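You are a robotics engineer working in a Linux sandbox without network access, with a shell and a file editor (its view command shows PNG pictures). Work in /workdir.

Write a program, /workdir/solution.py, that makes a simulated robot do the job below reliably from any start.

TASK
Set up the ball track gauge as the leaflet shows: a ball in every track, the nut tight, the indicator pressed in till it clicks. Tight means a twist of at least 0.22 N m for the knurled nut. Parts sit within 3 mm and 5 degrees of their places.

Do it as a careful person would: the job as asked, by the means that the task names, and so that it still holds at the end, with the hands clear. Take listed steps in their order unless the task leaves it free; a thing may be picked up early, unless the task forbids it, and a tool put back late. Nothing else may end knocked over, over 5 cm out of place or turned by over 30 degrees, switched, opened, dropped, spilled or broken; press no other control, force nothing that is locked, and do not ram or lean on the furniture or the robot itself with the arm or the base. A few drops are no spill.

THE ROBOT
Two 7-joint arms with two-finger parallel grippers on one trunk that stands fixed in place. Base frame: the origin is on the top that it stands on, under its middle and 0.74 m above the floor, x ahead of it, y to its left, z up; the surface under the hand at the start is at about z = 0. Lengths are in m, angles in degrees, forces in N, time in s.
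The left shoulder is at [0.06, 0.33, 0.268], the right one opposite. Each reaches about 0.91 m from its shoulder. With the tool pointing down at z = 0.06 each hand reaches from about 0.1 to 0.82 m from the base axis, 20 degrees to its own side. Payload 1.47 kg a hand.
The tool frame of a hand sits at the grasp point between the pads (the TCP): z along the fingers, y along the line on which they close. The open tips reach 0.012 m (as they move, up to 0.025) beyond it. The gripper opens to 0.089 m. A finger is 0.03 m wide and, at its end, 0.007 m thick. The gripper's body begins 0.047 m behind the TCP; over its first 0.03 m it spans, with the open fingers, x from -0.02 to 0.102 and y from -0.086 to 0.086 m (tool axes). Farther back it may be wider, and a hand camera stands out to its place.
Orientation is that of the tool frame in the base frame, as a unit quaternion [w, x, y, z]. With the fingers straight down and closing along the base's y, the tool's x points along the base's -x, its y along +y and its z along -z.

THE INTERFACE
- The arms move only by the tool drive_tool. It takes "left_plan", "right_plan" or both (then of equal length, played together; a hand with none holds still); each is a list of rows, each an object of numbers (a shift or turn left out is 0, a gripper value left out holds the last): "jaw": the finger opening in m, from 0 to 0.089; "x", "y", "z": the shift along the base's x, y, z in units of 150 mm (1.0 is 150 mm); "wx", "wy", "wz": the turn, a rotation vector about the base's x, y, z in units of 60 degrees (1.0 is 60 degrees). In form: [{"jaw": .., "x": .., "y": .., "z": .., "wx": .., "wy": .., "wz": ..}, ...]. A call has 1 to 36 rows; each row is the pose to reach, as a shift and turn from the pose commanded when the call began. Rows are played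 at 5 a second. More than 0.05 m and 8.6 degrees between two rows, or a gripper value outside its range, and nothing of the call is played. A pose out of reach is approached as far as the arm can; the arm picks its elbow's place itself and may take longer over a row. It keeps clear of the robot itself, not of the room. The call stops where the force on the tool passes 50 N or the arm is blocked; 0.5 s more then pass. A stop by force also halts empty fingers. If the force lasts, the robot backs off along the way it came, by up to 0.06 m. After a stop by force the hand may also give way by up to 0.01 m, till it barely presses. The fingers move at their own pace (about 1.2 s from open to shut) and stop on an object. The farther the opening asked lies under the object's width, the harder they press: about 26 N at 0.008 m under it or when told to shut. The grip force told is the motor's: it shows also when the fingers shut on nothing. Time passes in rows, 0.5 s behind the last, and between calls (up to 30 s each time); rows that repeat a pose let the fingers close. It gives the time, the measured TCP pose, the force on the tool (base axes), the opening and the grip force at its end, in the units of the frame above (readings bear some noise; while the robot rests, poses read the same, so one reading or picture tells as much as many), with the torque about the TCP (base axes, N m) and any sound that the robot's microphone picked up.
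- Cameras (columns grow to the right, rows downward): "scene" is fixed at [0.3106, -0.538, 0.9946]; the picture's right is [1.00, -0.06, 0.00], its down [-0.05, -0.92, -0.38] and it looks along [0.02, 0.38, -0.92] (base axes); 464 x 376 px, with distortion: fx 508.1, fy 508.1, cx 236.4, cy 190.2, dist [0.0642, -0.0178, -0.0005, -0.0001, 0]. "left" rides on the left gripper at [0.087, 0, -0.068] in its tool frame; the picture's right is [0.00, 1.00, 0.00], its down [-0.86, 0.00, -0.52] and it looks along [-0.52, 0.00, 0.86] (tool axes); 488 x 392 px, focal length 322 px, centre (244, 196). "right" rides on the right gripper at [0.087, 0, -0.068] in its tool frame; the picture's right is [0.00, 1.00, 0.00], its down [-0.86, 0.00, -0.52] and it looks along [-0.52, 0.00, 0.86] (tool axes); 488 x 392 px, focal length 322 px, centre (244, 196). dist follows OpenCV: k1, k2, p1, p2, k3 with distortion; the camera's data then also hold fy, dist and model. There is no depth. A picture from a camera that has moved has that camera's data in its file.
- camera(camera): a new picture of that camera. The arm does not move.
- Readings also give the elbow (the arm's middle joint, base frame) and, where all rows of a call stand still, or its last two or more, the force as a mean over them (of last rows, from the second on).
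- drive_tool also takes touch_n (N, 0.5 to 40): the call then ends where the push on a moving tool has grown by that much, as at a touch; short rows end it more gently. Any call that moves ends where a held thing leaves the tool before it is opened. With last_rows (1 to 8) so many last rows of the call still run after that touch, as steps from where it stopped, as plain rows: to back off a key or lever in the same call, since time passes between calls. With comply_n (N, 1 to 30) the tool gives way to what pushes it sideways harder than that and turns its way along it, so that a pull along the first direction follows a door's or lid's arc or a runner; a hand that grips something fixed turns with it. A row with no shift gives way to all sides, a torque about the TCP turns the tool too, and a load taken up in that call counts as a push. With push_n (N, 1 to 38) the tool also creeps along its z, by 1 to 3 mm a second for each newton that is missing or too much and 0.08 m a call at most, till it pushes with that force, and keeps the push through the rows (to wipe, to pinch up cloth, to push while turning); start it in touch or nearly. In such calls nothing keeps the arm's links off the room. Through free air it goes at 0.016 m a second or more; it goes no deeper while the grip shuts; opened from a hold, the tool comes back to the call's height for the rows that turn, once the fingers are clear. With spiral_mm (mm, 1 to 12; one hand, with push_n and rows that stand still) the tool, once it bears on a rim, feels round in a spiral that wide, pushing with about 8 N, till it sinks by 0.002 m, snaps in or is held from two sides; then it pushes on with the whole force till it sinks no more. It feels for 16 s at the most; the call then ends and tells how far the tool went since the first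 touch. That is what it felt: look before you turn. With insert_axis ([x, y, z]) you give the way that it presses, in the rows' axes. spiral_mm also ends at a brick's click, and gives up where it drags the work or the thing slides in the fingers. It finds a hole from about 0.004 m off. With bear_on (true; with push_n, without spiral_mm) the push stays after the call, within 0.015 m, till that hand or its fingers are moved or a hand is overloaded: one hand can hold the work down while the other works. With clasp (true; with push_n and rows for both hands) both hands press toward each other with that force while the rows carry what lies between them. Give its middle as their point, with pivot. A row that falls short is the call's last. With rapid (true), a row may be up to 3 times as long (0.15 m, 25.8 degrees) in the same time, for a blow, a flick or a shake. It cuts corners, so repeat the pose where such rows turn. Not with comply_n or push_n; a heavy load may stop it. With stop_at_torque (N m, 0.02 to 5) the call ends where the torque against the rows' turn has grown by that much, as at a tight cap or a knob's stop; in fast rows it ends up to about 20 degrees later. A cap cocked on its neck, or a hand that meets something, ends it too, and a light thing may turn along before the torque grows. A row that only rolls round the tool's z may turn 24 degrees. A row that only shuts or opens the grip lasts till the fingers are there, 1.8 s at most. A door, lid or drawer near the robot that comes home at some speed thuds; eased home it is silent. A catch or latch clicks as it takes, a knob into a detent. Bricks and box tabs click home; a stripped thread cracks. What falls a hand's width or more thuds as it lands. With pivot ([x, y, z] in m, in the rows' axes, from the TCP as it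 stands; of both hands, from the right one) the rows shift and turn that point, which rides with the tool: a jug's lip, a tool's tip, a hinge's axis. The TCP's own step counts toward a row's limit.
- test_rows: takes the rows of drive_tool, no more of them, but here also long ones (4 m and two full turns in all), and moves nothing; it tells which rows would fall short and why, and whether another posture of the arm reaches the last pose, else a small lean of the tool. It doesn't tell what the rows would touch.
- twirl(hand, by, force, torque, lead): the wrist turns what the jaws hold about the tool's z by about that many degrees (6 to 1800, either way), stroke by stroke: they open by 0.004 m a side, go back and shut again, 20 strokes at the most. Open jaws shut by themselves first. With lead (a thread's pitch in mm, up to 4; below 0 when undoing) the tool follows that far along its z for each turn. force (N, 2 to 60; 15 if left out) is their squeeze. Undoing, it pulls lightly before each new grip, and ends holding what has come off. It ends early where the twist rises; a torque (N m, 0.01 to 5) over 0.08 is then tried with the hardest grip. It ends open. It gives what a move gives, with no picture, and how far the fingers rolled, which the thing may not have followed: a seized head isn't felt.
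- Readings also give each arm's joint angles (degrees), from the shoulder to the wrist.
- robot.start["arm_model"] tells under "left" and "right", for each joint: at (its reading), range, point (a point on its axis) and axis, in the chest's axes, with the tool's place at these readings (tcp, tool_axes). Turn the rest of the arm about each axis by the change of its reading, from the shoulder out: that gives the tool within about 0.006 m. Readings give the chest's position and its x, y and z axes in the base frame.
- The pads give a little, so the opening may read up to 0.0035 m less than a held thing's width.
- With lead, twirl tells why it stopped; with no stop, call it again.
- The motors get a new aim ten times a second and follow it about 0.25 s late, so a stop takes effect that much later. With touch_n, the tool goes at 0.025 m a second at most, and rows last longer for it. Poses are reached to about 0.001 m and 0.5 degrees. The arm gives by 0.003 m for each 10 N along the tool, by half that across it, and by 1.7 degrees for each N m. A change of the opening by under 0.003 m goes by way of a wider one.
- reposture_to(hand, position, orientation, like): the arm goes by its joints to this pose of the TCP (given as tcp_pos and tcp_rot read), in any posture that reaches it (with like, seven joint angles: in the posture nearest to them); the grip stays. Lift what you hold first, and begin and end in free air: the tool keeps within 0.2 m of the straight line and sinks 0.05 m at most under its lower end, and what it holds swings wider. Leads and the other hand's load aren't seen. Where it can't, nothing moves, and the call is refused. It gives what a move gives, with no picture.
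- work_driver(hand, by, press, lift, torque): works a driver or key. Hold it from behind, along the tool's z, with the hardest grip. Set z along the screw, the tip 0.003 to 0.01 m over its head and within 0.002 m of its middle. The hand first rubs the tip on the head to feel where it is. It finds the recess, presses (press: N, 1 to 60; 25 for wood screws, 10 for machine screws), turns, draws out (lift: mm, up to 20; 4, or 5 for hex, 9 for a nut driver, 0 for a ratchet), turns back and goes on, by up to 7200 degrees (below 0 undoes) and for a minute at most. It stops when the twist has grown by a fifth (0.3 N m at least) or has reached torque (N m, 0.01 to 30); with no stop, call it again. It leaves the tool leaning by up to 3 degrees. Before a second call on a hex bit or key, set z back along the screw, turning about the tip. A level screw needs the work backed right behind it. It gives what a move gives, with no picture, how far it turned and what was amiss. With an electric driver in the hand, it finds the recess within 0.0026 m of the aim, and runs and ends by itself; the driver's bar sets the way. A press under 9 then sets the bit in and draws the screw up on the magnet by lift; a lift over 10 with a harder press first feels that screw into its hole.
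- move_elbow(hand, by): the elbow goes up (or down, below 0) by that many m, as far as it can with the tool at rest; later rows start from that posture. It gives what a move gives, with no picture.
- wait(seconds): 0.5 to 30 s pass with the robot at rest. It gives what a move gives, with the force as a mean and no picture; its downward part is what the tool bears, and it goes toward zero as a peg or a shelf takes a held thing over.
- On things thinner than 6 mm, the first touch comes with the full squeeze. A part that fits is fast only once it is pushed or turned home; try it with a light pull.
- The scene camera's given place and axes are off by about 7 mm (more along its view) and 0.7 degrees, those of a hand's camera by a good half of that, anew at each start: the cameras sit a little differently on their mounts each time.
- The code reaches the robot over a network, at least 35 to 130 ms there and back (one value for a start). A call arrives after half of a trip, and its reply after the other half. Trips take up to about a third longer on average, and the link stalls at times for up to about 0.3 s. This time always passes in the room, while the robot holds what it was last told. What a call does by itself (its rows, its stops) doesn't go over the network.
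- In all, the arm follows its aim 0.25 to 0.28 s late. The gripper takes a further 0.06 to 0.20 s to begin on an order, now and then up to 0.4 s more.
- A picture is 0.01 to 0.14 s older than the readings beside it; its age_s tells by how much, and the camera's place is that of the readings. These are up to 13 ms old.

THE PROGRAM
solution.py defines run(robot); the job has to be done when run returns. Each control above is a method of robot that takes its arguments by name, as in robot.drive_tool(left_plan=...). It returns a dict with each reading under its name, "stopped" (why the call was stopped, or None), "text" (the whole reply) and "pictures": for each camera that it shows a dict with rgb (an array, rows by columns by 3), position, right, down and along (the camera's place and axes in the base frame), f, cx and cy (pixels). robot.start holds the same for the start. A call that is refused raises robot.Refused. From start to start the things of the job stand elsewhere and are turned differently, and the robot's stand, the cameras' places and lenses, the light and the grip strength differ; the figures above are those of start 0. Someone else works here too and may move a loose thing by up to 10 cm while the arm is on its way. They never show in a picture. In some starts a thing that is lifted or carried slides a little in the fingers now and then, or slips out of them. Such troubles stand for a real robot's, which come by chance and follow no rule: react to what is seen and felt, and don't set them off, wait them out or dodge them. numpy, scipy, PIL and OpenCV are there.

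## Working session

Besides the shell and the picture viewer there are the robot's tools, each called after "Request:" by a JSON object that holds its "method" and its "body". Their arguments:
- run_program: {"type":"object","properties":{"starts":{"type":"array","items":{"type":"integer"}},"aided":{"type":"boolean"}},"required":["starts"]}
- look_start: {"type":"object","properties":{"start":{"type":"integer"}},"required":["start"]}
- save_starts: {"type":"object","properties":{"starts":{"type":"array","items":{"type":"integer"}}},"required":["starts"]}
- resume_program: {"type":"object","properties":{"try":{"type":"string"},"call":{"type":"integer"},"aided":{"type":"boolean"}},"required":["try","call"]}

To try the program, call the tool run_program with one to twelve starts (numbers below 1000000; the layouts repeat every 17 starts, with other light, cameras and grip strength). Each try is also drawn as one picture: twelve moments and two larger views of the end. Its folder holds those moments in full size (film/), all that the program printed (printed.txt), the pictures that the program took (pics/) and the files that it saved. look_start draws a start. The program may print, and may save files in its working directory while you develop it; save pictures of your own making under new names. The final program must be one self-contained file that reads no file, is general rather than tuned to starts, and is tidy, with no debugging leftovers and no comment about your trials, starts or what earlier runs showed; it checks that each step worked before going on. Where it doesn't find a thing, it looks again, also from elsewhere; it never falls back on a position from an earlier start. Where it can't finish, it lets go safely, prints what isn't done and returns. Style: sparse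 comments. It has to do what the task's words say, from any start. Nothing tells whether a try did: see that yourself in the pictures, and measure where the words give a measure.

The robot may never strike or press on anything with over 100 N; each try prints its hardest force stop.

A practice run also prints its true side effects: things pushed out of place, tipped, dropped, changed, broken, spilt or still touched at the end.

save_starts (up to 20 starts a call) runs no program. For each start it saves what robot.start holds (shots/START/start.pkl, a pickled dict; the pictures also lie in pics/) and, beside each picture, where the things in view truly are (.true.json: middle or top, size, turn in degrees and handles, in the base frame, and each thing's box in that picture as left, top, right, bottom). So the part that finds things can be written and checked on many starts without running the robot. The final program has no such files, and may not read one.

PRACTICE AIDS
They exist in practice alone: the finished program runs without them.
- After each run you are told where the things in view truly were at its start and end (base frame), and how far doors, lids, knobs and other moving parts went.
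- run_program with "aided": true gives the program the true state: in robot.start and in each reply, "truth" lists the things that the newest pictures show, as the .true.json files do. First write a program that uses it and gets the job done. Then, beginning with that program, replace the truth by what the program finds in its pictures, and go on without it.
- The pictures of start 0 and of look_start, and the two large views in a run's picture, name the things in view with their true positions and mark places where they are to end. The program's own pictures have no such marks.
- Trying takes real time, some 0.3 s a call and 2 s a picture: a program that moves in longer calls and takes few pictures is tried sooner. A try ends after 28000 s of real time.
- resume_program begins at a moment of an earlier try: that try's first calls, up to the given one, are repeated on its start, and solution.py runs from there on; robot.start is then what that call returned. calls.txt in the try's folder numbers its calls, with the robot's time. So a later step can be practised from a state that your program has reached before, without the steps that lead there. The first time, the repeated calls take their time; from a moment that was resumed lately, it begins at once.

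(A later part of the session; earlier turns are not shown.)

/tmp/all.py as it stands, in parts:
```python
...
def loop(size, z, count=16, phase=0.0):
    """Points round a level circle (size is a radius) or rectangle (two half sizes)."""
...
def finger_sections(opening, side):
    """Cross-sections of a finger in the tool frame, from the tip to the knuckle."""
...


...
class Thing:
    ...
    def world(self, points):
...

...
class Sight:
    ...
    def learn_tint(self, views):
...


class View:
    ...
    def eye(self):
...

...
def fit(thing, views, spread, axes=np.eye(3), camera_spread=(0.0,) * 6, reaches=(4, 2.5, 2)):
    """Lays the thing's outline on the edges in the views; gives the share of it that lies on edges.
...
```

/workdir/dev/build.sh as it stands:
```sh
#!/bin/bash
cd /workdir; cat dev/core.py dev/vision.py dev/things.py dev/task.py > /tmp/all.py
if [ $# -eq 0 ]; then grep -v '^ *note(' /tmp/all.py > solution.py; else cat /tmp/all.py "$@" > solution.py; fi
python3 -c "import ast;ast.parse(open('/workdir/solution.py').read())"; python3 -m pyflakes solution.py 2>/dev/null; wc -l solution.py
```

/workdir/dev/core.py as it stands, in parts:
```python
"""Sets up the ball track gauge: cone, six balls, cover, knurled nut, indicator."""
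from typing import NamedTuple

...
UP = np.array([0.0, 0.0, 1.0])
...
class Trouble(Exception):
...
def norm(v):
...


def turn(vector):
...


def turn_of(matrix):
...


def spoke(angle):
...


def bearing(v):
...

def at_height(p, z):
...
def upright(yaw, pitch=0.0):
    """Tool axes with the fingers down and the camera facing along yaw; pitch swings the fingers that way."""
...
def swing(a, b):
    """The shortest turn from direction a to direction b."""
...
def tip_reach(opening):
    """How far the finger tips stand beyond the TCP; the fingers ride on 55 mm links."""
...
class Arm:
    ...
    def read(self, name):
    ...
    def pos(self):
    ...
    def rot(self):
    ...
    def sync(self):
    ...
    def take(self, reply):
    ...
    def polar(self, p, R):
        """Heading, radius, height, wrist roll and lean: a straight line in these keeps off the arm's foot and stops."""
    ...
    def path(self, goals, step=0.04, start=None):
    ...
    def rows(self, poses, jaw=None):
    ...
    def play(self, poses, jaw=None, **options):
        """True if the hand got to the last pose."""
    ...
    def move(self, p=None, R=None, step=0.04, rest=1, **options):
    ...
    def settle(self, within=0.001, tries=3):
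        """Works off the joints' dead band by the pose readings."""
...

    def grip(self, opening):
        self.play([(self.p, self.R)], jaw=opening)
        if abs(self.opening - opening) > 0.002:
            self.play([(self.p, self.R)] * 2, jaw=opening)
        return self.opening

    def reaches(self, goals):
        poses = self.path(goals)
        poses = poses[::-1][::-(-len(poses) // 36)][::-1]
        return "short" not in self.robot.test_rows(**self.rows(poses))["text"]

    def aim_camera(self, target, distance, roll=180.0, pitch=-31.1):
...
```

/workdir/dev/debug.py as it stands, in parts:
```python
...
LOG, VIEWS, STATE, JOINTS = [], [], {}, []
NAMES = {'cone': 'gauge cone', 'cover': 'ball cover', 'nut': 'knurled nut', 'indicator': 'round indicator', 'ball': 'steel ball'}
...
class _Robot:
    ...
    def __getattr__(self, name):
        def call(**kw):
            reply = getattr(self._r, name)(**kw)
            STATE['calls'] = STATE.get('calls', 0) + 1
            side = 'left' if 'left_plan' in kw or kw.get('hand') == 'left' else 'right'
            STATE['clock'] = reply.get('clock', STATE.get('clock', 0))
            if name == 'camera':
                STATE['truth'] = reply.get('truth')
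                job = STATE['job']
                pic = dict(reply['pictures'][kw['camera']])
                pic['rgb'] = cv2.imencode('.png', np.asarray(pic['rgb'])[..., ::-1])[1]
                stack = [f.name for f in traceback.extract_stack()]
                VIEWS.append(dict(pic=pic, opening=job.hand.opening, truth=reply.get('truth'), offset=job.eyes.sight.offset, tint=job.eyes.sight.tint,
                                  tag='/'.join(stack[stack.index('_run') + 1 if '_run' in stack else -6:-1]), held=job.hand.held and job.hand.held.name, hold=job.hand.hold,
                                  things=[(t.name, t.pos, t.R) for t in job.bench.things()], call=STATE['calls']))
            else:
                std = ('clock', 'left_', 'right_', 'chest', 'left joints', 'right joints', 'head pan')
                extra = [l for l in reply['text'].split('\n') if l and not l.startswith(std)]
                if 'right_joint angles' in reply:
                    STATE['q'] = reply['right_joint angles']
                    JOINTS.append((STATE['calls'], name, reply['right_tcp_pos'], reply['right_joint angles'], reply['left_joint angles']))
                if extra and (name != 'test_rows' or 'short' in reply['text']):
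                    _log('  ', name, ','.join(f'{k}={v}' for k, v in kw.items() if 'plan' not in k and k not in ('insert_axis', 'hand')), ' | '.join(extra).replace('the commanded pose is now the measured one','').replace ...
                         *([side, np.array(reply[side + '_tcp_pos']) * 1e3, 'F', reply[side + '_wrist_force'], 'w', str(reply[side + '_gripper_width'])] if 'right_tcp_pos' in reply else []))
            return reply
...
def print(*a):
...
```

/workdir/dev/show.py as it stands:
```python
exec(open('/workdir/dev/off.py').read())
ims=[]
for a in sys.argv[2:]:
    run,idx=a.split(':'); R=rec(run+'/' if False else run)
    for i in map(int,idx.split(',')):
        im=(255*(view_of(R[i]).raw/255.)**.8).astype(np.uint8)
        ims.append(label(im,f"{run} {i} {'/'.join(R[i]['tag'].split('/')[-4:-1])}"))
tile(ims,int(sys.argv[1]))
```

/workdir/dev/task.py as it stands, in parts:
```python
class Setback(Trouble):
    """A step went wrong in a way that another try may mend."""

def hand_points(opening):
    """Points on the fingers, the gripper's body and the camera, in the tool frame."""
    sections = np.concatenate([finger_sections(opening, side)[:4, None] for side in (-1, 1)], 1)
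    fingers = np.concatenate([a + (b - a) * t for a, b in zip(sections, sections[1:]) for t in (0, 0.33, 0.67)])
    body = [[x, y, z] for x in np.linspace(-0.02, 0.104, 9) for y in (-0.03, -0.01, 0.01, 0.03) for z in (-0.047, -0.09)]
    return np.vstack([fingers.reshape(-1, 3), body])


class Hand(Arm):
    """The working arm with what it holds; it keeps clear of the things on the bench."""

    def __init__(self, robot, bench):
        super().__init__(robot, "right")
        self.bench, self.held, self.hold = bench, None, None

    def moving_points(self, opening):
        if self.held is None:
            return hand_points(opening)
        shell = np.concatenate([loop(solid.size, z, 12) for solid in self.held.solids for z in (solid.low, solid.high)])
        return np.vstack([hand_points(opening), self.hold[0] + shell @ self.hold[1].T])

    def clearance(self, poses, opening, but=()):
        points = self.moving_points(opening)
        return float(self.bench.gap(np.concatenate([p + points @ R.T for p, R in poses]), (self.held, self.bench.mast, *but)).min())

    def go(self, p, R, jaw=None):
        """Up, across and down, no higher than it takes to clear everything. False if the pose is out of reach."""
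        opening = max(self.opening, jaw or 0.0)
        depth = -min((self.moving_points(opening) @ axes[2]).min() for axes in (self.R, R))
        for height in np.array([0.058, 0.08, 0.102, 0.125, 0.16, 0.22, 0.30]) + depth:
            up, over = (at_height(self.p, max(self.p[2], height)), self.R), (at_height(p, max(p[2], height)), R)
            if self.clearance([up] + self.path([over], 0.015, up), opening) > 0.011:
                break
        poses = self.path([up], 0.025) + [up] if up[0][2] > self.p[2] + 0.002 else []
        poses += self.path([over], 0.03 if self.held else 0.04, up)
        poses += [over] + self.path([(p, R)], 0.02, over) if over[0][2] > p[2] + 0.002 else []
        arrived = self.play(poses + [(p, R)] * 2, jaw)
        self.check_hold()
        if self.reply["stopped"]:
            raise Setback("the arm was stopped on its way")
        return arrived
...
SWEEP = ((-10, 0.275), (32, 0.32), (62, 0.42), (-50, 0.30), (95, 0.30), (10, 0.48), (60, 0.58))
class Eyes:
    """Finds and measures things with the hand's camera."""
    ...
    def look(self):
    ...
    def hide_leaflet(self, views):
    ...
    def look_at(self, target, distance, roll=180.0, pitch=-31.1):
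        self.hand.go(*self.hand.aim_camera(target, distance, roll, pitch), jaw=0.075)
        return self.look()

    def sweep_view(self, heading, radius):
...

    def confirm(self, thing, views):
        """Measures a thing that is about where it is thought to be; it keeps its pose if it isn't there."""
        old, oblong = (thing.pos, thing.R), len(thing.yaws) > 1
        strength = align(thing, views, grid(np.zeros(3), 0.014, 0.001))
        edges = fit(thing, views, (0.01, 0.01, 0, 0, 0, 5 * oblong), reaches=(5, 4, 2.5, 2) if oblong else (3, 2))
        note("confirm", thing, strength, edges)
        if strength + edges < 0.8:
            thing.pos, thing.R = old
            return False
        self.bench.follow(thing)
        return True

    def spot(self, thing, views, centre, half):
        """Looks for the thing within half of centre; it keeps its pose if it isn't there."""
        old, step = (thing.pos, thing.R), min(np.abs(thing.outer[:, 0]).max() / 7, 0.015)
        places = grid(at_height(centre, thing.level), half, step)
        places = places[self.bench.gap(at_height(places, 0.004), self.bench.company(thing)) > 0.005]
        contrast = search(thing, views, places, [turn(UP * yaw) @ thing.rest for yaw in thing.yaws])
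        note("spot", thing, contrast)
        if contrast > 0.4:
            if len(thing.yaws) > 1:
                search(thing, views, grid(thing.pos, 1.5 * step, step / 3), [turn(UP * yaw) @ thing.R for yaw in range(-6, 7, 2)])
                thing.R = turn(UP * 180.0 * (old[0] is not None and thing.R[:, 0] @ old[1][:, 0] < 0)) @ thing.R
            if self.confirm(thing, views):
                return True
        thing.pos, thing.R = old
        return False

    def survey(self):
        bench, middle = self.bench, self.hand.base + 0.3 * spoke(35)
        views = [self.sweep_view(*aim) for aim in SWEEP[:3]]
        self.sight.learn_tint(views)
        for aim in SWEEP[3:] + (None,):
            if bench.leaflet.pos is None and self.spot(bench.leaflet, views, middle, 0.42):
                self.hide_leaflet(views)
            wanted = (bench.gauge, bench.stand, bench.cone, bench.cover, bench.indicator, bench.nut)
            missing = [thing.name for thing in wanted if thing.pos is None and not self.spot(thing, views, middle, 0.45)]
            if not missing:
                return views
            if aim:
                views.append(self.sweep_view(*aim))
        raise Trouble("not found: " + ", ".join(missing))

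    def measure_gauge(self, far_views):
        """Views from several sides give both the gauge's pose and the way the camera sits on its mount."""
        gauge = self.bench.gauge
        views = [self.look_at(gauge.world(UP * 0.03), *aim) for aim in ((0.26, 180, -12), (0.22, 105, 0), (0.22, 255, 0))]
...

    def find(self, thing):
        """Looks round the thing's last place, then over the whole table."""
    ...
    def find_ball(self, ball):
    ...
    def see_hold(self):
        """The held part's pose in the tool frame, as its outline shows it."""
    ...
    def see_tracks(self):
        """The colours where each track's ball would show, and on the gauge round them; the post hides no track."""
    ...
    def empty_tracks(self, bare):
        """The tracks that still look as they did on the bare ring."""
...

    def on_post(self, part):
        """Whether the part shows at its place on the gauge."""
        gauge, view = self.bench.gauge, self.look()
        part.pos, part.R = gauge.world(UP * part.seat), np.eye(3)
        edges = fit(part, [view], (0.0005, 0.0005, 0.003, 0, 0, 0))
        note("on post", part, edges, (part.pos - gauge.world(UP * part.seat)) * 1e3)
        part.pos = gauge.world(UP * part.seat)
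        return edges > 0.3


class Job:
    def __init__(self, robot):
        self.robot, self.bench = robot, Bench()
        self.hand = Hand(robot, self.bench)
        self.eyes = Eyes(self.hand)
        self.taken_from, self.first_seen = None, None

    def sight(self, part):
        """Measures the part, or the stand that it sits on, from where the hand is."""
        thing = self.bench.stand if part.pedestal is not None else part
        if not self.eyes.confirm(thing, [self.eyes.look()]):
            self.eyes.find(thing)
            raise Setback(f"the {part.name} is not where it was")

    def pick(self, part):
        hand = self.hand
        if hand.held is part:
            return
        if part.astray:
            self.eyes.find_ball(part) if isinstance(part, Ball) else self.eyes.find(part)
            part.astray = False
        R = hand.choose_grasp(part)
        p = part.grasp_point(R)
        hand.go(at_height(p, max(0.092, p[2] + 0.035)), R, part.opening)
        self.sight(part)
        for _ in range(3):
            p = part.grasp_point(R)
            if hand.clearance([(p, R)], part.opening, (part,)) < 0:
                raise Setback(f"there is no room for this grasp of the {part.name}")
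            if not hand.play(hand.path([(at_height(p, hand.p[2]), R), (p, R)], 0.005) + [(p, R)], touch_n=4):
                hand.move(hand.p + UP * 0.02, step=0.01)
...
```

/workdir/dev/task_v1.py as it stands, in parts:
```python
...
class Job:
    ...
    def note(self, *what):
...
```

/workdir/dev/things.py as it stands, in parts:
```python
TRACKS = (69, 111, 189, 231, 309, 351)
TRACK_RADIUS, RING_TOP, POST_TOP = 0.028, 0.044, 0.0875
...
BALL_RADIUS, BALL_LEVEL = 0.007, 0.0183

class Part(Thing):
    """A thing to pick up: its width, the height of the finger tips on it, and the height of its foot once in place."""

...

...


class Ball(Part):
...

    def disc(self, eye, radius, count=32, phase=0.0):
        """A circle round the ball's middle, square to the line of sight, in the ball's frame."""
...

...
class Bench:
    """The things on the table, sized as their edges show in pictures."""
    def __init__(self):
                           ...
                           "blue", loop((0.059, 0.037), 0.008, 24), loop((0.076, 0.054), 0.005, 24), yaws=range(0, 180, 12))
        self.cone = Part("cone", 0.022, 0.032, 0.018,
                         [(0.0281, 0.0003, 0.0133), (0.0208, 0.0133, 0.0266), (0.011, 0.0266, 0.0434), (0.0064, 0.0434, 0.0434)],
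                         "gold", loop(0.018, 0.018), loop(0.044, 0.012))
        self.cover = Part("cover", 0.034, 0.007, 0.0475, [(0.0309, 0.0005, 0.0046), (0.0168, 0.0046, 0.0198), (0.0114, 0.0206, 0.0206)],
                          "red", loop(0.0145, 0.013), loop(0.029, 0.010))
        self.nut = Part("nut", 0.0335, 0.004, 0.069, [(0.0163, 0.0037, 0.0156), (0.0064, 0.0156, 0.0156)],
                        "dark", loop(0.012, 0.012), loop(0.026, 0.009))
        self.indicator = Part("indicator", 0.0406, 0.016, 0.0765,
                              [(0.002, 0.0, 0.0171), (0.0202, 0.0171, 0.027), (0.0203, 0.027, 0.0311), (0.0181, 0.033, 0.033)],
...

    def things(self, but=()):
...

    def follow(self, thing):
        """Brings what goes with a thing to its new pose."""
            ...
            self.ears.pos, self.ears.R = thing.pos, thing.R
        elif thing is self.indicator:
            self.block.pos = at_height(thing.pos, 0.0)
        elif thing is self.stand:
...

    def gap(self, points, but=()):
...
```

```bash
cd /workdir
python3 - <<'E'
p='/workdir/dev/things.py'; s=open(p).read()
a=s.index('class Part(Thing)'); b=s.index('    def disc(self')
s=s[:a]+'''class Grip(NamedTuple):
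    """A way to hold a part: its width there, the height of the finger tips on it, and the end they come from (1 is the top)."""
    width: float
    tips: float
    end: int = 1
    play: float = 0.022

    @property
    def opening(self):
        return self.width + self.play


class Part(Thing):
    """A round thing to pick up; seat is the height of its foot once it is in place."""

    def __init__(self, name, grips, seat, *shape, **more):
        super().__init__(name, *shape, **more)
        self.grips, self.seat = [Grip(*grip) for grip in grips], seat
        self.astray, self.pedestal = False, None

    def tips_at(self, grip, way):
        """Leaning fingers stand back by their leading corner."""
        axis = self.R[:, 2]
        across = way - axis * (way @ axis)
        return self.pos + axis * (grip.tips + grip.end * 0.015 * norm(across)) + 0.010 * across

    def grasp_point(self, grip, R):
        """The TCP's place for a grasp with these tool axes, the finger tips kept off the table."""
        tips = self.tips_at(grip, R[:, 2])
        tips[2] = max(tips[2], 0.0015 + 0.015 * abs(R[2, 0]) + 0.5 * grip.opening * abs(R[2, 1]))
        return tips - R[:, 2] * tip_reach(grip.width)


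class Ball(Part):
    def __init__(self, pedestal):
        super().__init__("ball", [(2 * BALL_RADIUS, 0.002, 1, 0.016)], 0.033, [(BALL_RADIUS, 0.0, 2 * BALL_RADIUS)])
        self.pedestal = pedestal

    def tips_at(self, grip, way):
        return self.pos + UP * BALL_RADIUS + way * (BALL_RADIUS - grip.tips)

'''+s[b:]
s=s.replace('Part("cone", 0.022, 0.032, 0.018,','Part("cone", [(0.022, 0.032), (0.056, 0.018, -1)], 0.018,')
s=s.replace('Part("cover", 0.034, 0.007, 0.0475, [','Part("cover", [(0.034, 0.007), (0.062, 0.012, -1)], 0.0475,\n                          [')
s=s.replace('Part("nut", 0.0335, 0.004, 0.069, [','Part("nut", [(0.0335, 0.004), (0.0335, 0.0115, -1)], 0.069,\n                        [')
s=s.replace('Part("indicator", 0.0406, 0.016, 0.0765,','Part("indicator", [(0.0406, 0.016), (0.0406, 0.029, -1)], 0.0765,')
s=s.replace("""        elif thing is self.indicator:
""","""        elif thing is self.indicator and thing.R[2, 2] > 0.98:
""")
open(p,'w').write(s)

p='/workdir/dev/task.py'; s=open(p).read()
a=s.index('def hand_points'); b=s.index('SWEEP = ')
s=s[:a]+'''def hand_points(opening):
    """Points on the fingers, the gripper's body, the camera and the wrist, in the tool frame."""
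    sections = np.concatenate([finger_sections(opening, side)[:4, None] for side in (-1, 1)], 1)
    fingers = np.concatenate([a + (b - a) * t for a, b in zip(sections, sections[1:]) for t in (0, 0.33, 0.67)])
    body = [[x, y, z] for x in np.linspace(-0.02, 0.104, 9) for y in (-0.03, -0.01, 0.01, 0.03) for z in (-0.047, -0.09)]
    return np.vstack([fingers.reshape(-1, 3), body, *(loop(0.055, z, 8) for z in (-0.12, -0.18, -0.24, -0.30))])


class Hand(Arm):
    """An arm with what it holds; it keeps clear of the things on the bench."""

    def __init__(self, robot, side, bench):
        super().__init__(robot, side)
        self.bench, self.held, self.hold, self.grip, self.taken_from = bench, None, None, None, None

    def moving_points(self, opening):
        if self.held is None:
            return hand_points(opening)
        shell = np.concatenate([loop(solid.size, z, 12) for solid in self.held.solids for z in (solid.low, solid.high)])
        return np.vstack([hand_points(opening), self.hold[0] + shell @ self.hold[1].T])

    def clearance(self, poses, opening, but=()):
        points = self.moving_points(opening)
        points = np.concatenate([p + points @ R.T for p, R in poses])
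        return float(np.min(self.bench.gap(points, (self.held, self.bench.mast, *but))))

    def strain(self, p, R):
        """How awkward a pose is: the tool leaning, the wrist rolled far or close to the arm's foot."""
        roll = abs(self.polar(p, R)[3] - 180)
        wrist = (p - 0.25 * R[:, 2] - self.base) @ spoke(self.heading(p))
        return norm(swing(-UP, R[:, 2])) / 20 + roll / 90 + 20 * (roll > 155) + 60 * max(0.0, 0.225 - wrist)

    def go(self, p, R, jaw=None):
        """Up, across and down, no higher than it takes to clear everything. False if the pose is out of reach."""
        opening = max(self.opening, jaw or 0.0)
        depth = -min((self.moving_points(opening) @ axes[2]).min() for axes in (self.R, R))
        for height in np.array([0.058, 0.08, 0.102, 0.125, 0.16, 0.22, 0.30]) + depth:
            up, over = (at_height(self.p, max(self.p[2], height)), self.R), (at_height(p, max(p[2], height)), R)
            if self.clearance([up] + self.path([over], 0.015, up), opening) > 0.011:
                break
        poses = self.path([up], 0.025) + [up] if up[0][2] > self.p[2] + 0.002 else []
        poses += self.path([over], 0.03 if self.held else 0.04, up)
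        poses += [over] + self.path([(p, R)], 0.02, over) if over[0][2] > p[2] + 0.002 else []
        arrived = self.play(poses + [(p, R)] * 2, jaw)
        self.check_hold()
        if self.reply["stopped"]:
            raise Setback("the arm was stopped on its way")
        return arrived

    def park(self):
        heading, radius, height = (-45, 0.22, 0.64) if self.side == "left" else (-30, 0.26, 0.32)
        place = self.base + radius * spoke(heading) + height * UP
        if norm(self.p - place) > 0.05:
            self.move(at_height(self.p, max(self.p[2], 0.22)), step=0.025, rest=0)
            self.move(place, upright(heading + 180), rest=0)

    def raise_elbow(self):
        if abs(self.read("joint angles")[2]) > 25:
            self.take(self.robot.move_elbow(hand=self.side, by=0.2))

    def close_on(self, part, grip):
        """True if the fingers find the part's width; they square it up between them."""
        if abs(self.set_jaw(0.0) - grip.width) > 0.003:
            self.set_jaw(grip.opening)
            return False
        R = self.rot.T @ part.R
        middle = (self.rot.T @ (part.world(UP * grip.tips) - self.pos)) * [1, 0, 1]
        R = turn(swing(R[:, 2], R[:, 2] * [1, 0, 1])) @ R
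        self.held, self.grip, self.hold = part, grip, (middle - R[:, 2] * grip.tips, R)
        return True

    def check_hold(self):
        part = self.held
        if part is not None:
            part.pos, part.R = self.pos + self.rot @ self.hold[0], self.rot @ self.hold[1]
            if self.opening < self.grip.width - 0.005 or "left the tool" in self.reply["text"]:
                self.held, part.astray = None, True
                raise Setback(f"the {part.name} slipped out of the fingers")

    def let_go(self, play=0.012):
        self.held = None
        self.set_jaw(self.grip.width + play)

    def put_back(self):
        part, (p, R) = self.held, self.taken_from
        self.go(p + UP * 0.025, R)
        self.move(p, step=0.005, touch_n=3)
        self.check_hold()
        self.let_go()
        part.astray = True

    def pose_for(self, foot, yaw):
        """The tool pose that has the held part upright with its foot at this point."""
        axis = self.hold[1][:, 2]
        R = upright(yaw, np.degrees(np.arctan2(-axis[0], -axis[2])))
        return foot - R @ self.hold[0], R

    def easiest(self, options, but):
        """Of (cost, opening, pose, choice), the choice whose pose the arm reaches best with room round the hand."""
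        options = [(cost + self.strain(*pose), *rest, pose) for cost, pose, *rest in options]
        roomy = []
        for cost, openings, choice, pose in sorted(options, key=lambda option: option[0]):
            if cost > 20 or (len(roomy) > 30 and cost > min(option[0] for option in roomy)):
                break
            room = min(self.clearance([pose], opening, but) for opening in openings)
            if room > 0.001:
                roomy.append((cost + 300 * max(0.0, 0.010 - room), choice, pose))
        for _, choice, (p, R) in sorted(roomy, key=lambda option: option[0])[:40]:
            if self.reaches([(at_height(p, 0.15), R), (p, R)]):
                return choice
        return None

    def choose_grasp(self, part, failed):
        """A grip and tool axes for it, unlike those that have failed."""
        options = []
        for grip in part.grips:
            axis = grip.end * part.R[:, 2]
            frame = turn(UP * bearing(axis + 1e-3 * spoke(self.heading(part.pos)))) @ turn([0, norm(swing(UP, axis + 1e-9)), 0])
            for lean in (0, 7, -7, 14, -14, 20, -20, 26, -26, 35, -35, 45, -45, 58, -58):
                for R in (frame @ upright(roll, lean) for roll in range(0, 360, 15)):
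                    if R[2, 2] < -0.6 and abs(R[2, 1]) < 0.35 and (grip.end > 0 or lean < 21):
                        cost = abs(lean) / 20 + 2 * (grip.end < 0) + 3 * sum(norm(turn_of(R @ old.T)) < 25 for old in failed)
                        options.append((cost, (part.grasp_point(grip, R), R), (grip.width, grip.opening), (grip, R)))
        choice = self.easiest(options, (part,))
        if choice is None:
            raise Trouble(f"the {part.name} lies where the hand can't get at it")
        return choice

    def choose_yaw(self, foot):
        """The way to face when setting the held part down on the gauge."""
        yaws = self.heading(foot) + np.arange(30, 331, 30)
        yaw = self.easiest([(0.0, self.pose_for(foot, yaw), (self.grip.opening,), yaw) for yaw in yaws], self.bench.assembly())
        if yaw is None:
            self.put_back()
            raise Setback("the part can't be brought to the post in this grasp")
        return yaw


'''+s[b:]
a=s.index('    def on_post'); 
s=s[:a]+'''    def on_post(self, part):
        """Whether the part shows at its place on the gauge."""
        seat = self.bench.gauge.world(UP * part.seat)
        part.pos, part.R = seat, np.eye(3)
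        edges = fit(part, [self.look_at(part.world(UP * part.top), 0.19, pitch=-5)], (0.0005, 0.0005, 0.003, 0, 0, 0))
        note("on post", part, edges, (part.pos - seat) * 1e3)
        part.pos, part.astray = seat, edges < 0.3
        return not part.astray


class Job:
    def __init__(self, robot):
        self.robot, self.bench = robot, Bench()
        self.right, self.left = Hand(robot, "right", self.bench), Hand(robot, "left", self.bench)
        self.eyes = Eyes(self.right)
        self.failed_grasps, self.first_seen = [], None

    def sight(self, part):
        """Measures the part, or the stand that it sits on, from where the hand is."""
        thing = self.bench.stand if part.pedestal is not None else part
        if not self.eyes.confirm(thing, [self.eyes.look()]):
            self.eyes.find(thing)
            raise Setback(f"the {part.name} is not where it was")

    def reach_for(self, part, grip, R):
        """Brings the open fingers round the part, looking on the way and when there."""
        hand, p = self.right, part.grasp_point(grip, R)
        rise = UP - R[:, 1] * R[2, 1]
        hand.go(p + rise * max(0.092 - p[2], 0.035), R, grip.opening)
        self.sight(part)
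        for _ in range(3):
            p = part.grasp_point(grip, R)
            if hand.clearance([(p, R)], grip.opening, (part,)) < 0:
                raise Setback(f"there is no room for this grasp of the {part.name}")
            if not hand.play(hand.path([(p + rise * (hand.p[2] - p[2]), R), (p, R)], 0.005) + [(p, R)], touch_n=4):
                self.failed_grasps.append(R)
                hand.move(hand.p + rise * 0.02, step=0.01)
                self.sight(part)
                raise Setback(f"the hand did not get down to the {part.name}")
            hand.settle()
            self.sight(part)
            miss = (part.grasp_point(grip, R) - hand.pos) @ R
            note("miss", miss * 1e3)
            if abs(miss[0]) < 0.002 and abs(miss[1]) < 0.0015:
                break

    def pick(self, part):
        hand = self.right
        if hand.held is part:
            return
        if part.astray:
            self.eyes.find_ball(part) if isinstance(part, Ball) else self.eyes.find(part)
            part.astray = False
        hand.raise_elbow()
        grip, R = hand.choose_grasp(part, self.failed_grasps)
        note("grasp", part.name, grip.end, hand.polar(part.pos, R), hand.read("joint angles"))
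        self.reach_for(part, grip, R)
        part.pedestal = None
        if not hand.close_on(part, grip):
            part.astray = True
            self.failed_grasps.append(R)
            raise Setback(f"the fingers did not close on the {part.name}")
        hand.taken_from, self.first_seen, self.failed_grasps = (hand.pos, R), self.eyes.see_hold(), []
        hand.move(hand.p + UP * 0.02, step=0.005, rest=0)
        hand.check_hold()

    def hand_over(self, part):
        """The right hand holds the part out by its foot, and the left one takes it by its top."""
        right, left = self.right, self.left
        axis = right.hold[1][:, 2]
        R = upright(-90, np.degrees(np.arctan2(axis[0], axis[2])) / 2 - 90)
        right.go(np.array([0.28, -0.02, 0.22]), R)
        right.settle(0.0006)
        self.allow_for_slide()
        grip, way = part.grips[0], -part.R[:, 2]
        R = np.array([-right.rot[:, 1] * np.sign(-right.rot[0, 1]), way, way]).T
        R[:, 1] = np.cross(way, R[:, 0])
        p = part.grasp_point(grip, R)
        taken = left.move(p - 0.05 * way, R, jaw=grip.opening) and left.move(p, step=0.005, touch_n=4) and left.settle(0.0006)
        if not (taken and left.close_on(part, grip)):
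            left.move(p - 0.05 * way, step=0.01)
            left.park()
            right.take(left.reply)
            right.put_back()
            raise Setback(f"the left hand could not take the {part.name}")
        left.taken_from = left.pose_for(at_height(right.taken_from[0], 0.0), left.heading(right.taken_from[0]) + 180)
        right.let_go(0.02)
        right.move(right.p - 0.05 * right.R[:, 2], step=0.01, rest=0)
        right.park()

    def fetch(self, part):
        """Gives the hand that holds the part by its top."""
        if self.left.held is None:
            self.left.park()
            self.pick(part)
            if self.right.grip.end > 0:
                return self.right
            self.hand_over(part)
        return self.left

    def allow_for_slide(self):
        seen, first = self.eyes.see_hold(), self.first_seen
        shift, twist = seen[0] - first[0], seen[1] @ first[1].T
        note("slide", shift * 1e3, turn_of(twist))

    def insert(self, hand, push, seat):
        """Feels the held part onto the post, and down until its foot is at the seat's height."""
        part, gauge = hand.held, self.bench.gauge
        yaw = hand.choose_yaw(gauge.world(UP * seat))
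        for spiral in (3, 5, 7):
            hand.go(*hand.pose_for(gauge.world(UP * (POST_TOP + 0.016)), yaw))
            if hand is self.right:
                self.allow_for_slide()
            hand.move(*hand.pose_for(gauge.world(UP * (POST_TOP + 0.006)), yaw), touch_n=4)
            hand.settle()
            hand.check_hold()
            hand.heard = ""
            for _ in range(2):
                hand.play([(hand.p, hand.R)] * 2, push_n=push, spiral_mm=spiral, insert_axis=[0, 0, -1])
                hand.check_hold()
                note("inserted", part, (part.pos - gauge.world(UP * seat)) * 1e3, hand.heard)
                if part.pos[2] < seat + 0.006 or "snap" in hand.heard:
                    return
                if part.pos[2] > POST_TOP - 0.006:
                    break
            hand.move(hand.p + UP * (POST_TOP + 0.016 - part.pos[2]), step=0.005, touch_n=10)
            hand.check_hold()
        hand.put_back()
        raise Setback(f"the {part.name} did not go down the post")

    def release(self, hand):
        hand.let_go()
        hand.move(hand.p + UP * 0.04, step=0.01, rest=0)
        self.left.park()

    def check_seated(self, part):
        if not self.eyes.on_post(part):
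            raise Setback(f"the {part.name} doesn't show on the post")

    def mount(self, part):
        hand = self.fetch(part)
        self.insert(hand, 10, part.seat)
        self.release(hand)
        self.check_seated(part)

    def load_track(self, ball, angle):
        hand, track = self.right, self.bench.track(angle)
        self.pick(ball)
        heading = hand.heading(track)
        R = upright(heading + 90 + (bearing(track - self.bench.gauge.pos) - heading - 90) % 180)
        middle = hand.hold[0] + hand.hold[1][:, 2] * BALL_RADIUS
        p = at_height(track - R @ middle, 0.0505 + tip_reach(hand.grip.width))
        hand.go(p + UP * 0.025, R)
        self.allow_for_slide()
        hand.move(p, step=0.005, touch_n=3)
        hand.settle()
        hand.check_hold()
        hand.let_go(0.006)
        hand.move(hand.p + UP * 0.03, step=0.01, rest=0)

    def fill_tracks(self):
        bare, empty, waiting = self.eyes.see_tracks(), list(TRACKS), list(self.bench.balls)

        def next_ball():
            ball = waiting[0]
            self.load_track(ball, empty[0])
            empty[:] = self.eyes.empty_tracks(bare)
            if len(empty) >= len(waiting):
                ball.astray = True
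                raise Setback("the ball did not land in its track")
            waiting.pop(0).pos = None

        while empty:
            self.attempt(next_ball)

    def screw_on(self, nut):
        hand, gauge = self.fetch(nut), self.bench.gauge
        self.insert(hand, 8, nut.seat + 0.004)
        self.release(hand)
        hand, grip = self.right, nut.grips[0]
        nut.pos, nut.R, R = gauge.world(UP * (nut.seat + 0.004)), np.eye(3), upright(hand.heading(gauge.pos) + 180)
        p = nut.grasp_point(grip, R) + UP * 0.002
        hand.go(p + UP * 0.025, R, grip.width + 0.010)
        hand.move(p, step=0.005, touch_n=4)
        hand.settle()
        for _ in range(5):
            hand.take(self.robot.twirl(hand="right", by=900, force=15, torque=0.3, lead=1.0))
            hand.sync()
            if hand.reply["stopped"]:
                break
        if "rose to the torque" not in str(hand.reply["stopped"]):
            raise Trouble("the nut did not come tight")
        hand.grip = grip
        self.release(hand)
        self.check_seated(nut)

    def press_in(self, indicator):
        hand = self.fetch(indicator)
        self.insert(hand, 6, indicator.seat)
        for push in (12, 20):
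            if "snap" not in hand.heard:
                hand.play([(hand.p, hand.R)] * 5, push_n=push, insert_axis=[0, 0, -1])
        if "snap" not in hand.heard:
            raise Trouble("the indicator did not click")
        self.release(hand)
        self.check_seated(indicator)

    def attempt(self, step, *arguments):
        for _ in range(6):
            try:
                return step(*arguments)
            except Setback as setback:
                print(f"{setback}; trying again")
        raise Trouble("it kept going wrong")

    def get_ready(self):
        self.left.park()
        self.eyes.measure_gauge(self.eyes.survey())

    def withdraw(self):
        for hand in (self.left, self.right):
            try:
                if hand.held is not None:
                    hand.put_back()
            except Setback as setback:
                print(setback)
                hand.let_go()
            hand.park()

    def work(self):
        bench = self.bench
        steps = [("finding the parts", self.get_ready), ("the cone", self.attempt, self.mount, bench.cone),
                 ("the balls", self.fill_tracks), ("the cover", self.attempt, self.mount, bench.cover),
                 ("the nut", self.attempt, self.screw_on, bench.nut), ("the indicator", self.attempt, self.press_in, bench.indicator)]
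        try:
            while steps:
                steps[0][1](*steps[0][2:])
                steps.pop(0)
            print("The gauge is set up.")
        except (Trouble, self.robot.Refused) as trouble:
            print(f"Stopped because {trouble}. Not done: {', '.join(step[0] for step in steps)}.")
        self.withdraw()


def run(robot):
    Job(robot).work()
'''
open(p,'w').write(s)
p='/workdir/dev/core.py'; s=open(p).read()
s=s.replace("def grip(self, opening)","def set_jaw(self, opening)")
open(p,'w').write(s)
p='/workdir/dev/things.py'; s=open(p).read()
s=s.replace('''    def follow(self, thing):''','''    def assembly(self):
        """The gauge and what sits on its post."""
        return [thing for thing in self.things() if norm((thing.pos - self.gauge.pos)[:2]) < 0.01]

    def follow(self, thing):''')
open(p,'w').write(s)
p='/workdir/dev/debug.py'; s=open(p).read()
s=s.replace("job.hand.","job.right.")
open(p,'w').write(s)
E
cat > dev/x2.py <<'E'


def true_centre(name):
    T = STATE.get('truth') or []
    T = T['things'] if isinstance(T, dict) else T
    c = [np.array(t['centre']) for t in T if t['name'] == NAMES[name] and (name != 'ball' or abs(t['centre'][2] - .0253) > .002)]
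    return c[0] if c else None


def _run(robot):
    job = Job(robot); hand, eyes, bench = job.right, job.eyes, job.bench
    job.get_ready()
    rng = np.random.default_rng(int(abs(robot.start['right_tcp_pos'][0]) * 1e4) + int(time.time()))
    for part in (bench.cover, bench.nut, bench.indicator, bench.balls[0], bench.cone):
        try:
            job.attempt(job.pick, part)
            a, g = part.pos.copy(), bench.gauge.pos
            spot = a + (g - a) * rng.uniform(0.1, 0.9) + np.r_[rng.normal(0, .01, 2), 0]
            tilt = rng.choice([0, 0, 40, 75]) * (part.name != 'ball')
            R = upright(hand.heading(spot) + rng.choice([80, 280]) if tilt else hand.heading(spot) + 180, -tilt)
            hand.go(at_height(spot, 0.135), R)
            hand.held = None
            way = (g - spot) / norm(g - spot) * [1, 1, 0]
            hand.play([(hand.p + way * 0.008 * k, R) for k in (1, 2, 3)], jaw=0.075)
            hand.move(hand.p + UP * 0.03)
            last, part.pos = at_height(spot, 0.0), None
            eyes.look_at(last, 0.40, pitch=-15)
            c = true_centre(part.name)
            if c is None:
                for aim in SWEEP[:4]:
                    eyes.sweep_view(*aim)
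                    c = true_centre(part.name) if c is None else c
            print(part.name, 'tilt', tilt, 'from', spot[:2].round(3), 'lies', c, 'gauge', (c - g).round(3) if c is not None else None, 'v', len(VIEWS))
            if c is not None and c[2] > -0.01 and norm(c - hand.base) < 0.6:
                c = c + np.r_[rng.normal(0, .004, 2), 0]
                count = 0
                for roll in (180, 110, 250, 145, 215, 70, 290):
                    p, R = hand.aim_camera(c, 0.24, roll, 0)
                    if count < 3 and hand.clearance([(p, R)], 0.075) > 0.01 and hand.strain(p, R) < 3:
                        eyes.look_at(c, 0.24, roll, 0); count += 1
                VIEWS[-1]['sample'] = (part.name, count)
                part.pos, part.R = c - UP * part.top / 2, np.eye(3)
        except Trouble as t:
            print(part.name, t)
E
dev/build.sh dev/debug.py dev/x2.py
```

```text
1159 solution.py
```

Request:
{"method": "run_program", "body": {"starts": [20,22,17], "aided": true}}

```text
start 20: the program ran to its end; ended at 183 s after 130 calls; force stops 0; side effects: none; picture: runs/020_start20/film.png
truly, at the start (base frame, m): gauge cone middle [0.174, -0.175, 0.023], turned -151.0 degrees; steel ball middle [0.294, -0.396, 0.025], turned -96.0 degrees; steel ball middle [0.336, -0.4, 0.025], turned -96.0 degrees; steel ball middle [0.378, -0.404, 0.025], turned -96.0 degrees; steel ball middle [0.299, -0.354, 0.025], turned -96.0 degrees; steel ball middle [0.34, -0.358, 0.025], turned -96.0 degrees; steel ball middle [0.382, -0.362, 0.025], turned -96.0 degrees; ball cover middle [0.173, 0.087, 0.011], turned -137.0 degrees; knurled nut middle [0.01, -0.112, 0.008], turned -102.0 degrees; round indicator middle [0.423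, -0.249, 0.031], turned -57.0 degrees; leaflet middle [0.55, 0.023, 0.133], turned -49.0 degrees; ball stand middle [0.338, -0.379, 0.01], turned -6.0 degrees; indicator stand middle [0.423, -0.249, 0.013], turned -57.0 degrees
truly, at the end (base frame, m): gauge cone middle [0.207, -0.171, 0.023], turned -161.0 degrees; steel ball middle [0.313, -0.28, 0.007], turned -69.0 degrees; steel ball middle [0.336, -0.4, 0.025], turned -96.0 degrees; steel ball middle [0.299, -0.354, 0.025], turned -96.0 degrees; steel ball middle [0.34, -0.358, 0.025], turned -96.0 degrees; steel ball middle [0.382, -0.362, 0.025], turned -96.0 degrees; knurled nut middle [0.01, -0.112, 0.008], turned -102.0 degrees; round indicator middle [0.345, -0.183, 0.061], turned -42.0 degrees; indicator stand middle [0.423, -0.249, 0.013], turned -57.0 degrees; ball stand middle [0.338, -0.379, 0.01], turned -6.0 degrees; leaflet middle [0.55, 0.023, 0.133], turned -49.0 degrees
cover tilt 75 from [0.22 0.  ] lies [ 0.07 -0.01  0.01] gauge [-0.26  0.15  0.01] v 10
nut the nut lies where the hand can't get at it
indicator tilt 0 from [ 0.35 -0.19] lies [ 0.34 -0.18  0.06] gauge [ 0.02 -0.03  0.06] v 17
ball tilt 0 from [ 0.31 -0.29] lies [ 0.31 -0.28  0.01] gauge [-0.01 -0.13  0.01] v 24
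cone tilt 0 from [ 0.2  -0.17] lies [ 0.21 -0.17  0.02] gauge [-0.12 -0.02  0.02] v 31
cpu 36 clock 182.6 calls 130 views 34

start 22: the program ran to its end; ended at 206 s after 111 calls; force stops 0; side effects: none; picture: runs/020_start22/film.png
truly, at the start (base frame, m): gauge cone middle [0.165, -0.081, 0.023], turned -148.0 degrees; steel ball middle [0.165, -0.407, 0.025], turned -147.0 degrees; steel ball middle [0.188, -0.442, 0.025], turned -147.0 degrees; steel ball middle [0.211, -0.477, 0.025], turned -147.0 degrees; steel ball middle [0.2, -0.384, 0.025], turned -147.0 degrees; steel ball middle [0.224, -0.419, 0.025], turned -147.0 degrees; steel ball middle [0.247, -0.454, 0.025], turned -147.0 degrees; ball cover middle [0.361, 0.095, 0.011], turned -167.0 degrees; knurled nut middle [0.123, 0.091, 0.008], turned -149.0 degrees; round indicator middle [0.315, -0.291, 0.031], turned -100.0 degrees; leaflet middle [0.544, -0.08, 0.133], turned -86.0 degrees; indicator stand middle [0.315, -0.291, 0.013], turned -100.0 degrees; ball stand middle [0.206, -0.43, 0.01], turned -57.0 degrees
truly, at the end (base frame, m): gauge cone middle [0.057, -0.067, 0.023], turned -35.0 degrees; ball cover middle [0.346, 0.012, 0.011], turned -166.0 degrees; knurled nut middle [0.153, 0.047, 0.008], turned -150.0 degrees; round indicator middle [0.291, -0.236, 0.032], turned -101.0 degrees; indicator stand middle [0.315, -0.291, 0.013], turned -100.0 degrees
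cover tilt 0 from [0.35 0.01] lies [0.35 0.01 0.01] gauge [0.08 0.2  0.01] v 10
nut tilt 0 from [0.15 0.05] lies [0.15 0.05 0.01] gauge [-0.12  0.23  0.01] v 17
indicator tilt 0 from [ 0.28 -0.23] lies [ 0.29 -0.24  0.03] gauge [ 0.02 -0.05  0.03] v 24
ball tilt 0 from [ 0.27 -0.28] lies [ 0.66 -0.79  0.  ] gauge [ 0.4  -0.61  0.  ] v 31
cone tilt 40 from [ 0.26 -0.16] lies [ 0.06 -0.07  0.02] gauge [-0.21  0.12  0.02] v 35
cpu 37 clock 206.2 calls 111 views 38

start 17: the program ran to its end; ended at 71 s after 17 calls; force stops 0; side effects: none; picture: runs/020_start17/film.png
truly, at the start (base frame, m): gauge cone middle [0.213, -0.023, 0.023], turned -111.0 degrees; steel ball middle [0.373, -0.365, 0.025], turned -115.0 degrees; steel ball middle [0.411, -0.383, 0.025], turned -115.0 degrees; steel ball middle [0.449, -0.401, 0.025], turned -115.0 degrees; steel ball middle [0.39, -0.327, 0.025], turned -115.0 degrees; steel ball middle [0.428, -0.345, 0.025], turned -115.0 degrees; steel ball middle [0.466, -0.362, 0.025], turned -115.0 degrees; ball cover middle [0.221, 0.121, 0.011], turned -133.0 degrees; round indicator middle [0.452, -0.18, 0.031], turned -50.0 degrees; leaflet middle [0.534, 0.002, 0.133], turned -50.0 degrees; indicator stand middle [0.452, -0.18, 0.013], turned -50.0 degrees; ball stand middle [0.419, -0.364, 0.01], turned -25.0 degrees
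truly, at the end (base frame, m): gauge cone middle [0.213, -0.023, 0.023], turned -111.0 degrees; steel ball middle [0.373, -0.365, 0.025], turned -115.0 degrees; steel ball middle [0.411, -0.383, 0.025], turned -115.0 degrees; steel ball middle [0.449, -0.401, 0.025], turned -115.0 degrees; steel ball middle [0.39, -0.327, 0.025], turned -115.0 degrees; steel ball middle [0.428, -0.345, 0.025], turned -115.0 degrees; steel ball middle [0.466, -0.362, 0.025], turned -115.0 degrees; ball cover middle [0.221, 0.121, 0.011], turned -133.0 degrees; knurled nut middle [0.077, -0.04, 0.008], turned -146.0 degrees; round indicator middle [0.452, -0.18, 0.031], turned -50.0 degrees; leaflet middle [0.534, 0.002, 0.133], turned -50.0 degrees
Traceback (most recent call last):
  File "solution.py", line 1127, in _run
    job.get_ready()
    ~~~~~~~~~~~~~^^
  File "solution.py", line 1004, in get_ready
    self.eyes.measure_gauge(self.eyes.survey())
                            ~~~~~~~~~~~~~~~~^^
  File "solution.py", line 724, in survey
    raise Trouble("not found: " + ", ".join(missing))
<run_path>.Trouble: not found: cover

cpu 36 clock 71.2 calls 17 views 7
```

```bash
cd /workdir; grep cover runs/020_start17/log.txt | head -12 | cut -c1-150; grep -B3 "can't get" runs/020_start20/log.txt | cut -c1-200;  grep -c test_rows runs/020_start20/log.txt; grep grasp runs/020_start2[02]/log.txt | cut -c1-200; python3 dev/show.py 3 020_start17:0,1,2,5,6
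```

```text
  17.5 c9 v2 spot cover [225.6 115.4   0. ] err[ 4.6 -5.6 -0.7] 0.78
  17.5 c9 v2 confirm cover [225.7 112.1   0. ] err[ 4.7 -8.9 -0.7] 0.40 0.39
  50.8 c11 v3 spot cover [238.8  98.2   0. ] err[ 17.8 -22.8  -0.7] 0.12
  59.2 c13 v4 spot cover [213.4 131.7   0. ] err[-7.6 10.7 -0.7] 0.12
  65.6 c15 v5 spot cover [213.4 131.7   0. ] err[-7.6 10.7 -0.7] 0.12
  71.2 c17 v6 spot cover [201.2 112.7   0. ] err[-19.8  -8.3  -0.7] 0.12
<run_path>.Trouble: not found: cover
  93.3 c65 v12    test_rows   would fall short: row 1, 2, 3, 4, 5, 6, 7, 8, 9, 10, 11, 12, 13, 14, 15, 16, 17, 18, 19, 20, 21, 22, 23, 24, 
  93.3 c66 v12    test_rows   would fall short: row 1, 2, 3, 4, 5, 6, 7, 8, 9, 10, 11, 12, 13 (row 1: the arm would meet the robot's body; 
  93.3 c67 v12    test_rows   would fall short: row 1, 2, 3, 4, 5, 6, 7, 8, 9, 10, 11, 12, 13, 14, 15, 16, 17, 18 (row 1: the arm would mee
  93.3 c67 v12 PRINT nut the nut lies where the hand can't get at it
31
runs/020_start20/log.txt:  56.7 c16 v5 grasp cover 1 [ 74.94   0.44   0.   180.    -0.     0.  ] [ 40.7 -21.5  -1.7 151.8  -1.1  49.8 -69.4]
runs/020_start20/log.txt:  93.3 c68 v12 grasp indicator 1 [ 12.77   0.38   0.01 180.     0.     0.  ] [ 75.1 -19.7  13.  150.5   5.6  48.8  -1.5]
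runs/020_start20/log.txt: 124.0 c89 v19 grasp ball 1 [-14.76   0.25   0.02 180.    -0.     0.  ] [ 57.6 -27.7 -22.2 146.2 -11.9  60.2 -53.7]
runs/020_start20/log.txt: 155.1 c110 v26 grasp cone 1 [ 54.21   0.19   0.   180.    -0.     7.  ] [ 42.4 -36.5 -24.9 161.1 -18.2  54.4 -47.9]
runs/020_start22/log.txt:  58.6 c16 v5 grasp cover 1 [ 54.47   0.52   0.   180.     0.     0.  ] [ 28.4 -38.4  11.7 162.8   8.7  55.3 -76.3]
runs/020_start22/log.txt:  90.2 c37 v12 grasp nut 1 [ 81.17   0.43   0.   180.     0.     0.  ] [ 25.6   5.2  29.9 125.4  -3.4  50.1 -63. ]
runs/020_start22/log.txt: 119.5 c58 v19 grasp indicator 1 [  8.77   0.26   0.01 180.    -0.     0.  ] [ 48.1  -6.5  33.5 137.6   4.5  47.9 -68.1]
runs/020_start22/log.txt: 151.7 c78 v26 grasp ball 1 [-33.77   0.22   0.02 180.     0.     0.  ] [ 29.7 -39.   -0.4 160.4  -0.3  58.4 -62.2]
runs/020_start22/log.txt: 174.4 c92 v30 grasp cone 1 [ 66.95   0.27   0.   180.    -0.     0.  ] [  7.9 -59.2   3.9 153.3   4.4  71.   -4.3]
```

View /workdir/view/a.png

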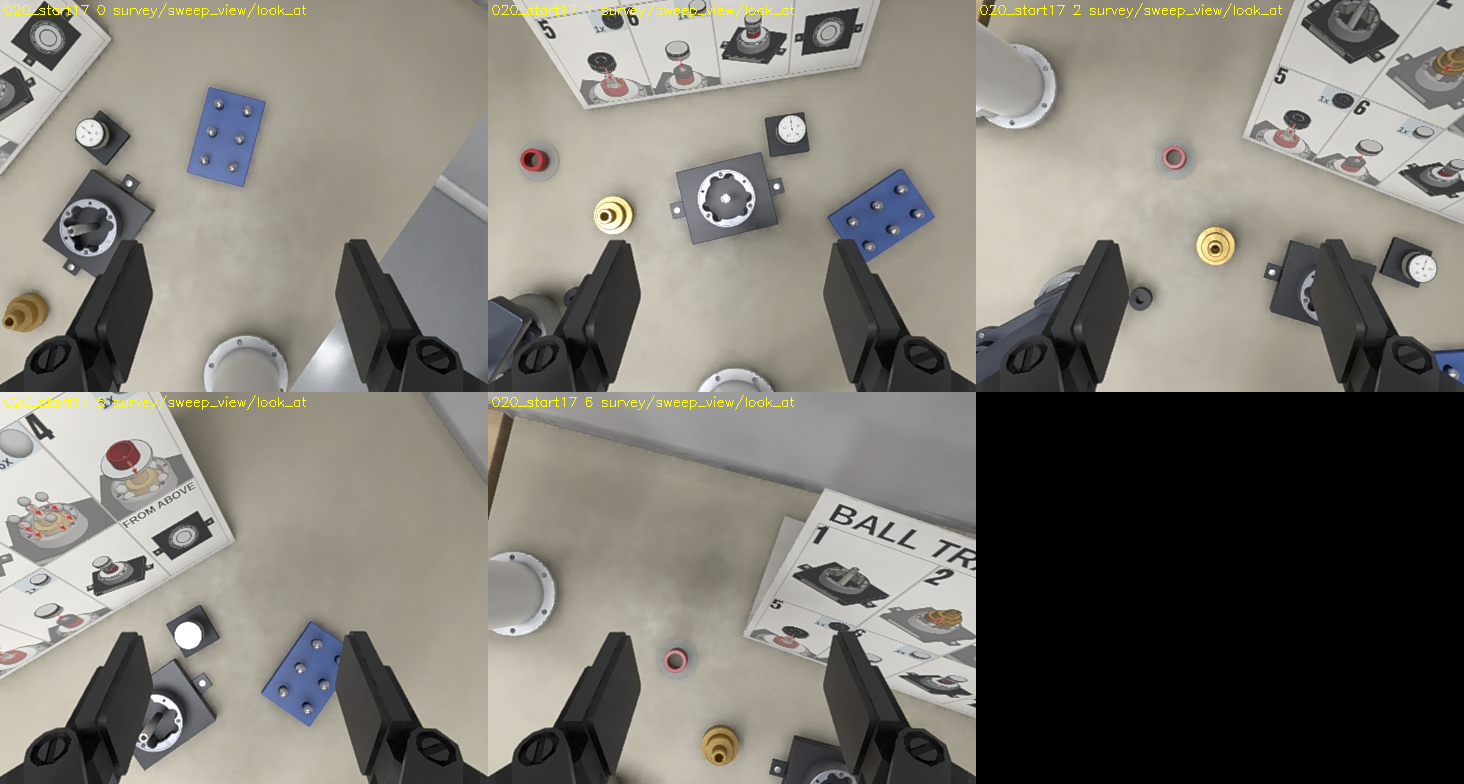

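```bash
cd /workdir; python3 - <<'E'
p='/workdir/dev/task.py'; s=open(p).read()
a=s.index('    def survey(self)'); b=s.index('    def measure_gauge')
s=s[:a]+'''    def survey(self):
        bench, middle = self.bench, self.hand.base + 0.3 * spoke(35)
        views, further = [self.sweep_view(*aim) for aim in SWEEP[:3]], list(SWEEP[3:])
        self.sight.learn_tint(views)
        for thing in (bench.leaflet, bench.gauge, bench.stand, bench.cone, bench.cover, bench.indicator, bench.nut):
            while not self.spot(thing, views, middle, 0.45):
                if not further:
                    raise Trouble(f"the {thing.name} is nowhere to be seen")
                views.append(self.sweep_view(*further.pop(0)))
            if thing is bench.leaflet:
                self.hide_leaflet(views)
            elif thing is bench.gauge:
                self.measure_gauge(views)

'''+s[b:]
s=s.replace("        self.eyes.measure_gauge(self.eyes.survey())","        self.eyes.survey()")
s=s.replace("roll, pitch), jaw=0.075)","roll, pitch), jaw=0.085)")
s=s.replace('''    def confirm(self, thing, views):''','''    def confirm(self, thing, views, enough=0.8):''').replace("if strength + edges < 0.8:","if strength + edges < enough:")
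s=s.replace("            if self.confirm(thing, views):\n","            if self.confirm(thing, views, 1.35 - contrast):\n")
open(p,'w').write(s)
p='/workdir/dev/core.py'; s=open(p).read()
s=s.replace('''        return "short" not in self.robot.test_rows(**self.rows(poses))["text"]''','''        text = self.robot.test_rows(**self.rows(poses))["text"]
        return all(int(row) < len(poses) - 3 for row in re.findall(r"\\d+", text.partition("fall short")[2].partition("(")[0]))''')
s=s.replace('''    def reaches(self, goals):
''','''    def reaches(self, goals):
        """Whether the arm can follow the last stretch of this way."""
''')
s=s.replace("from typing import","import re\nfrom typing import")
open(p,'w').write(s)
E
dev/build.sh dev/debug.py dev/x2.py
```

```text
1161 solution.py
```

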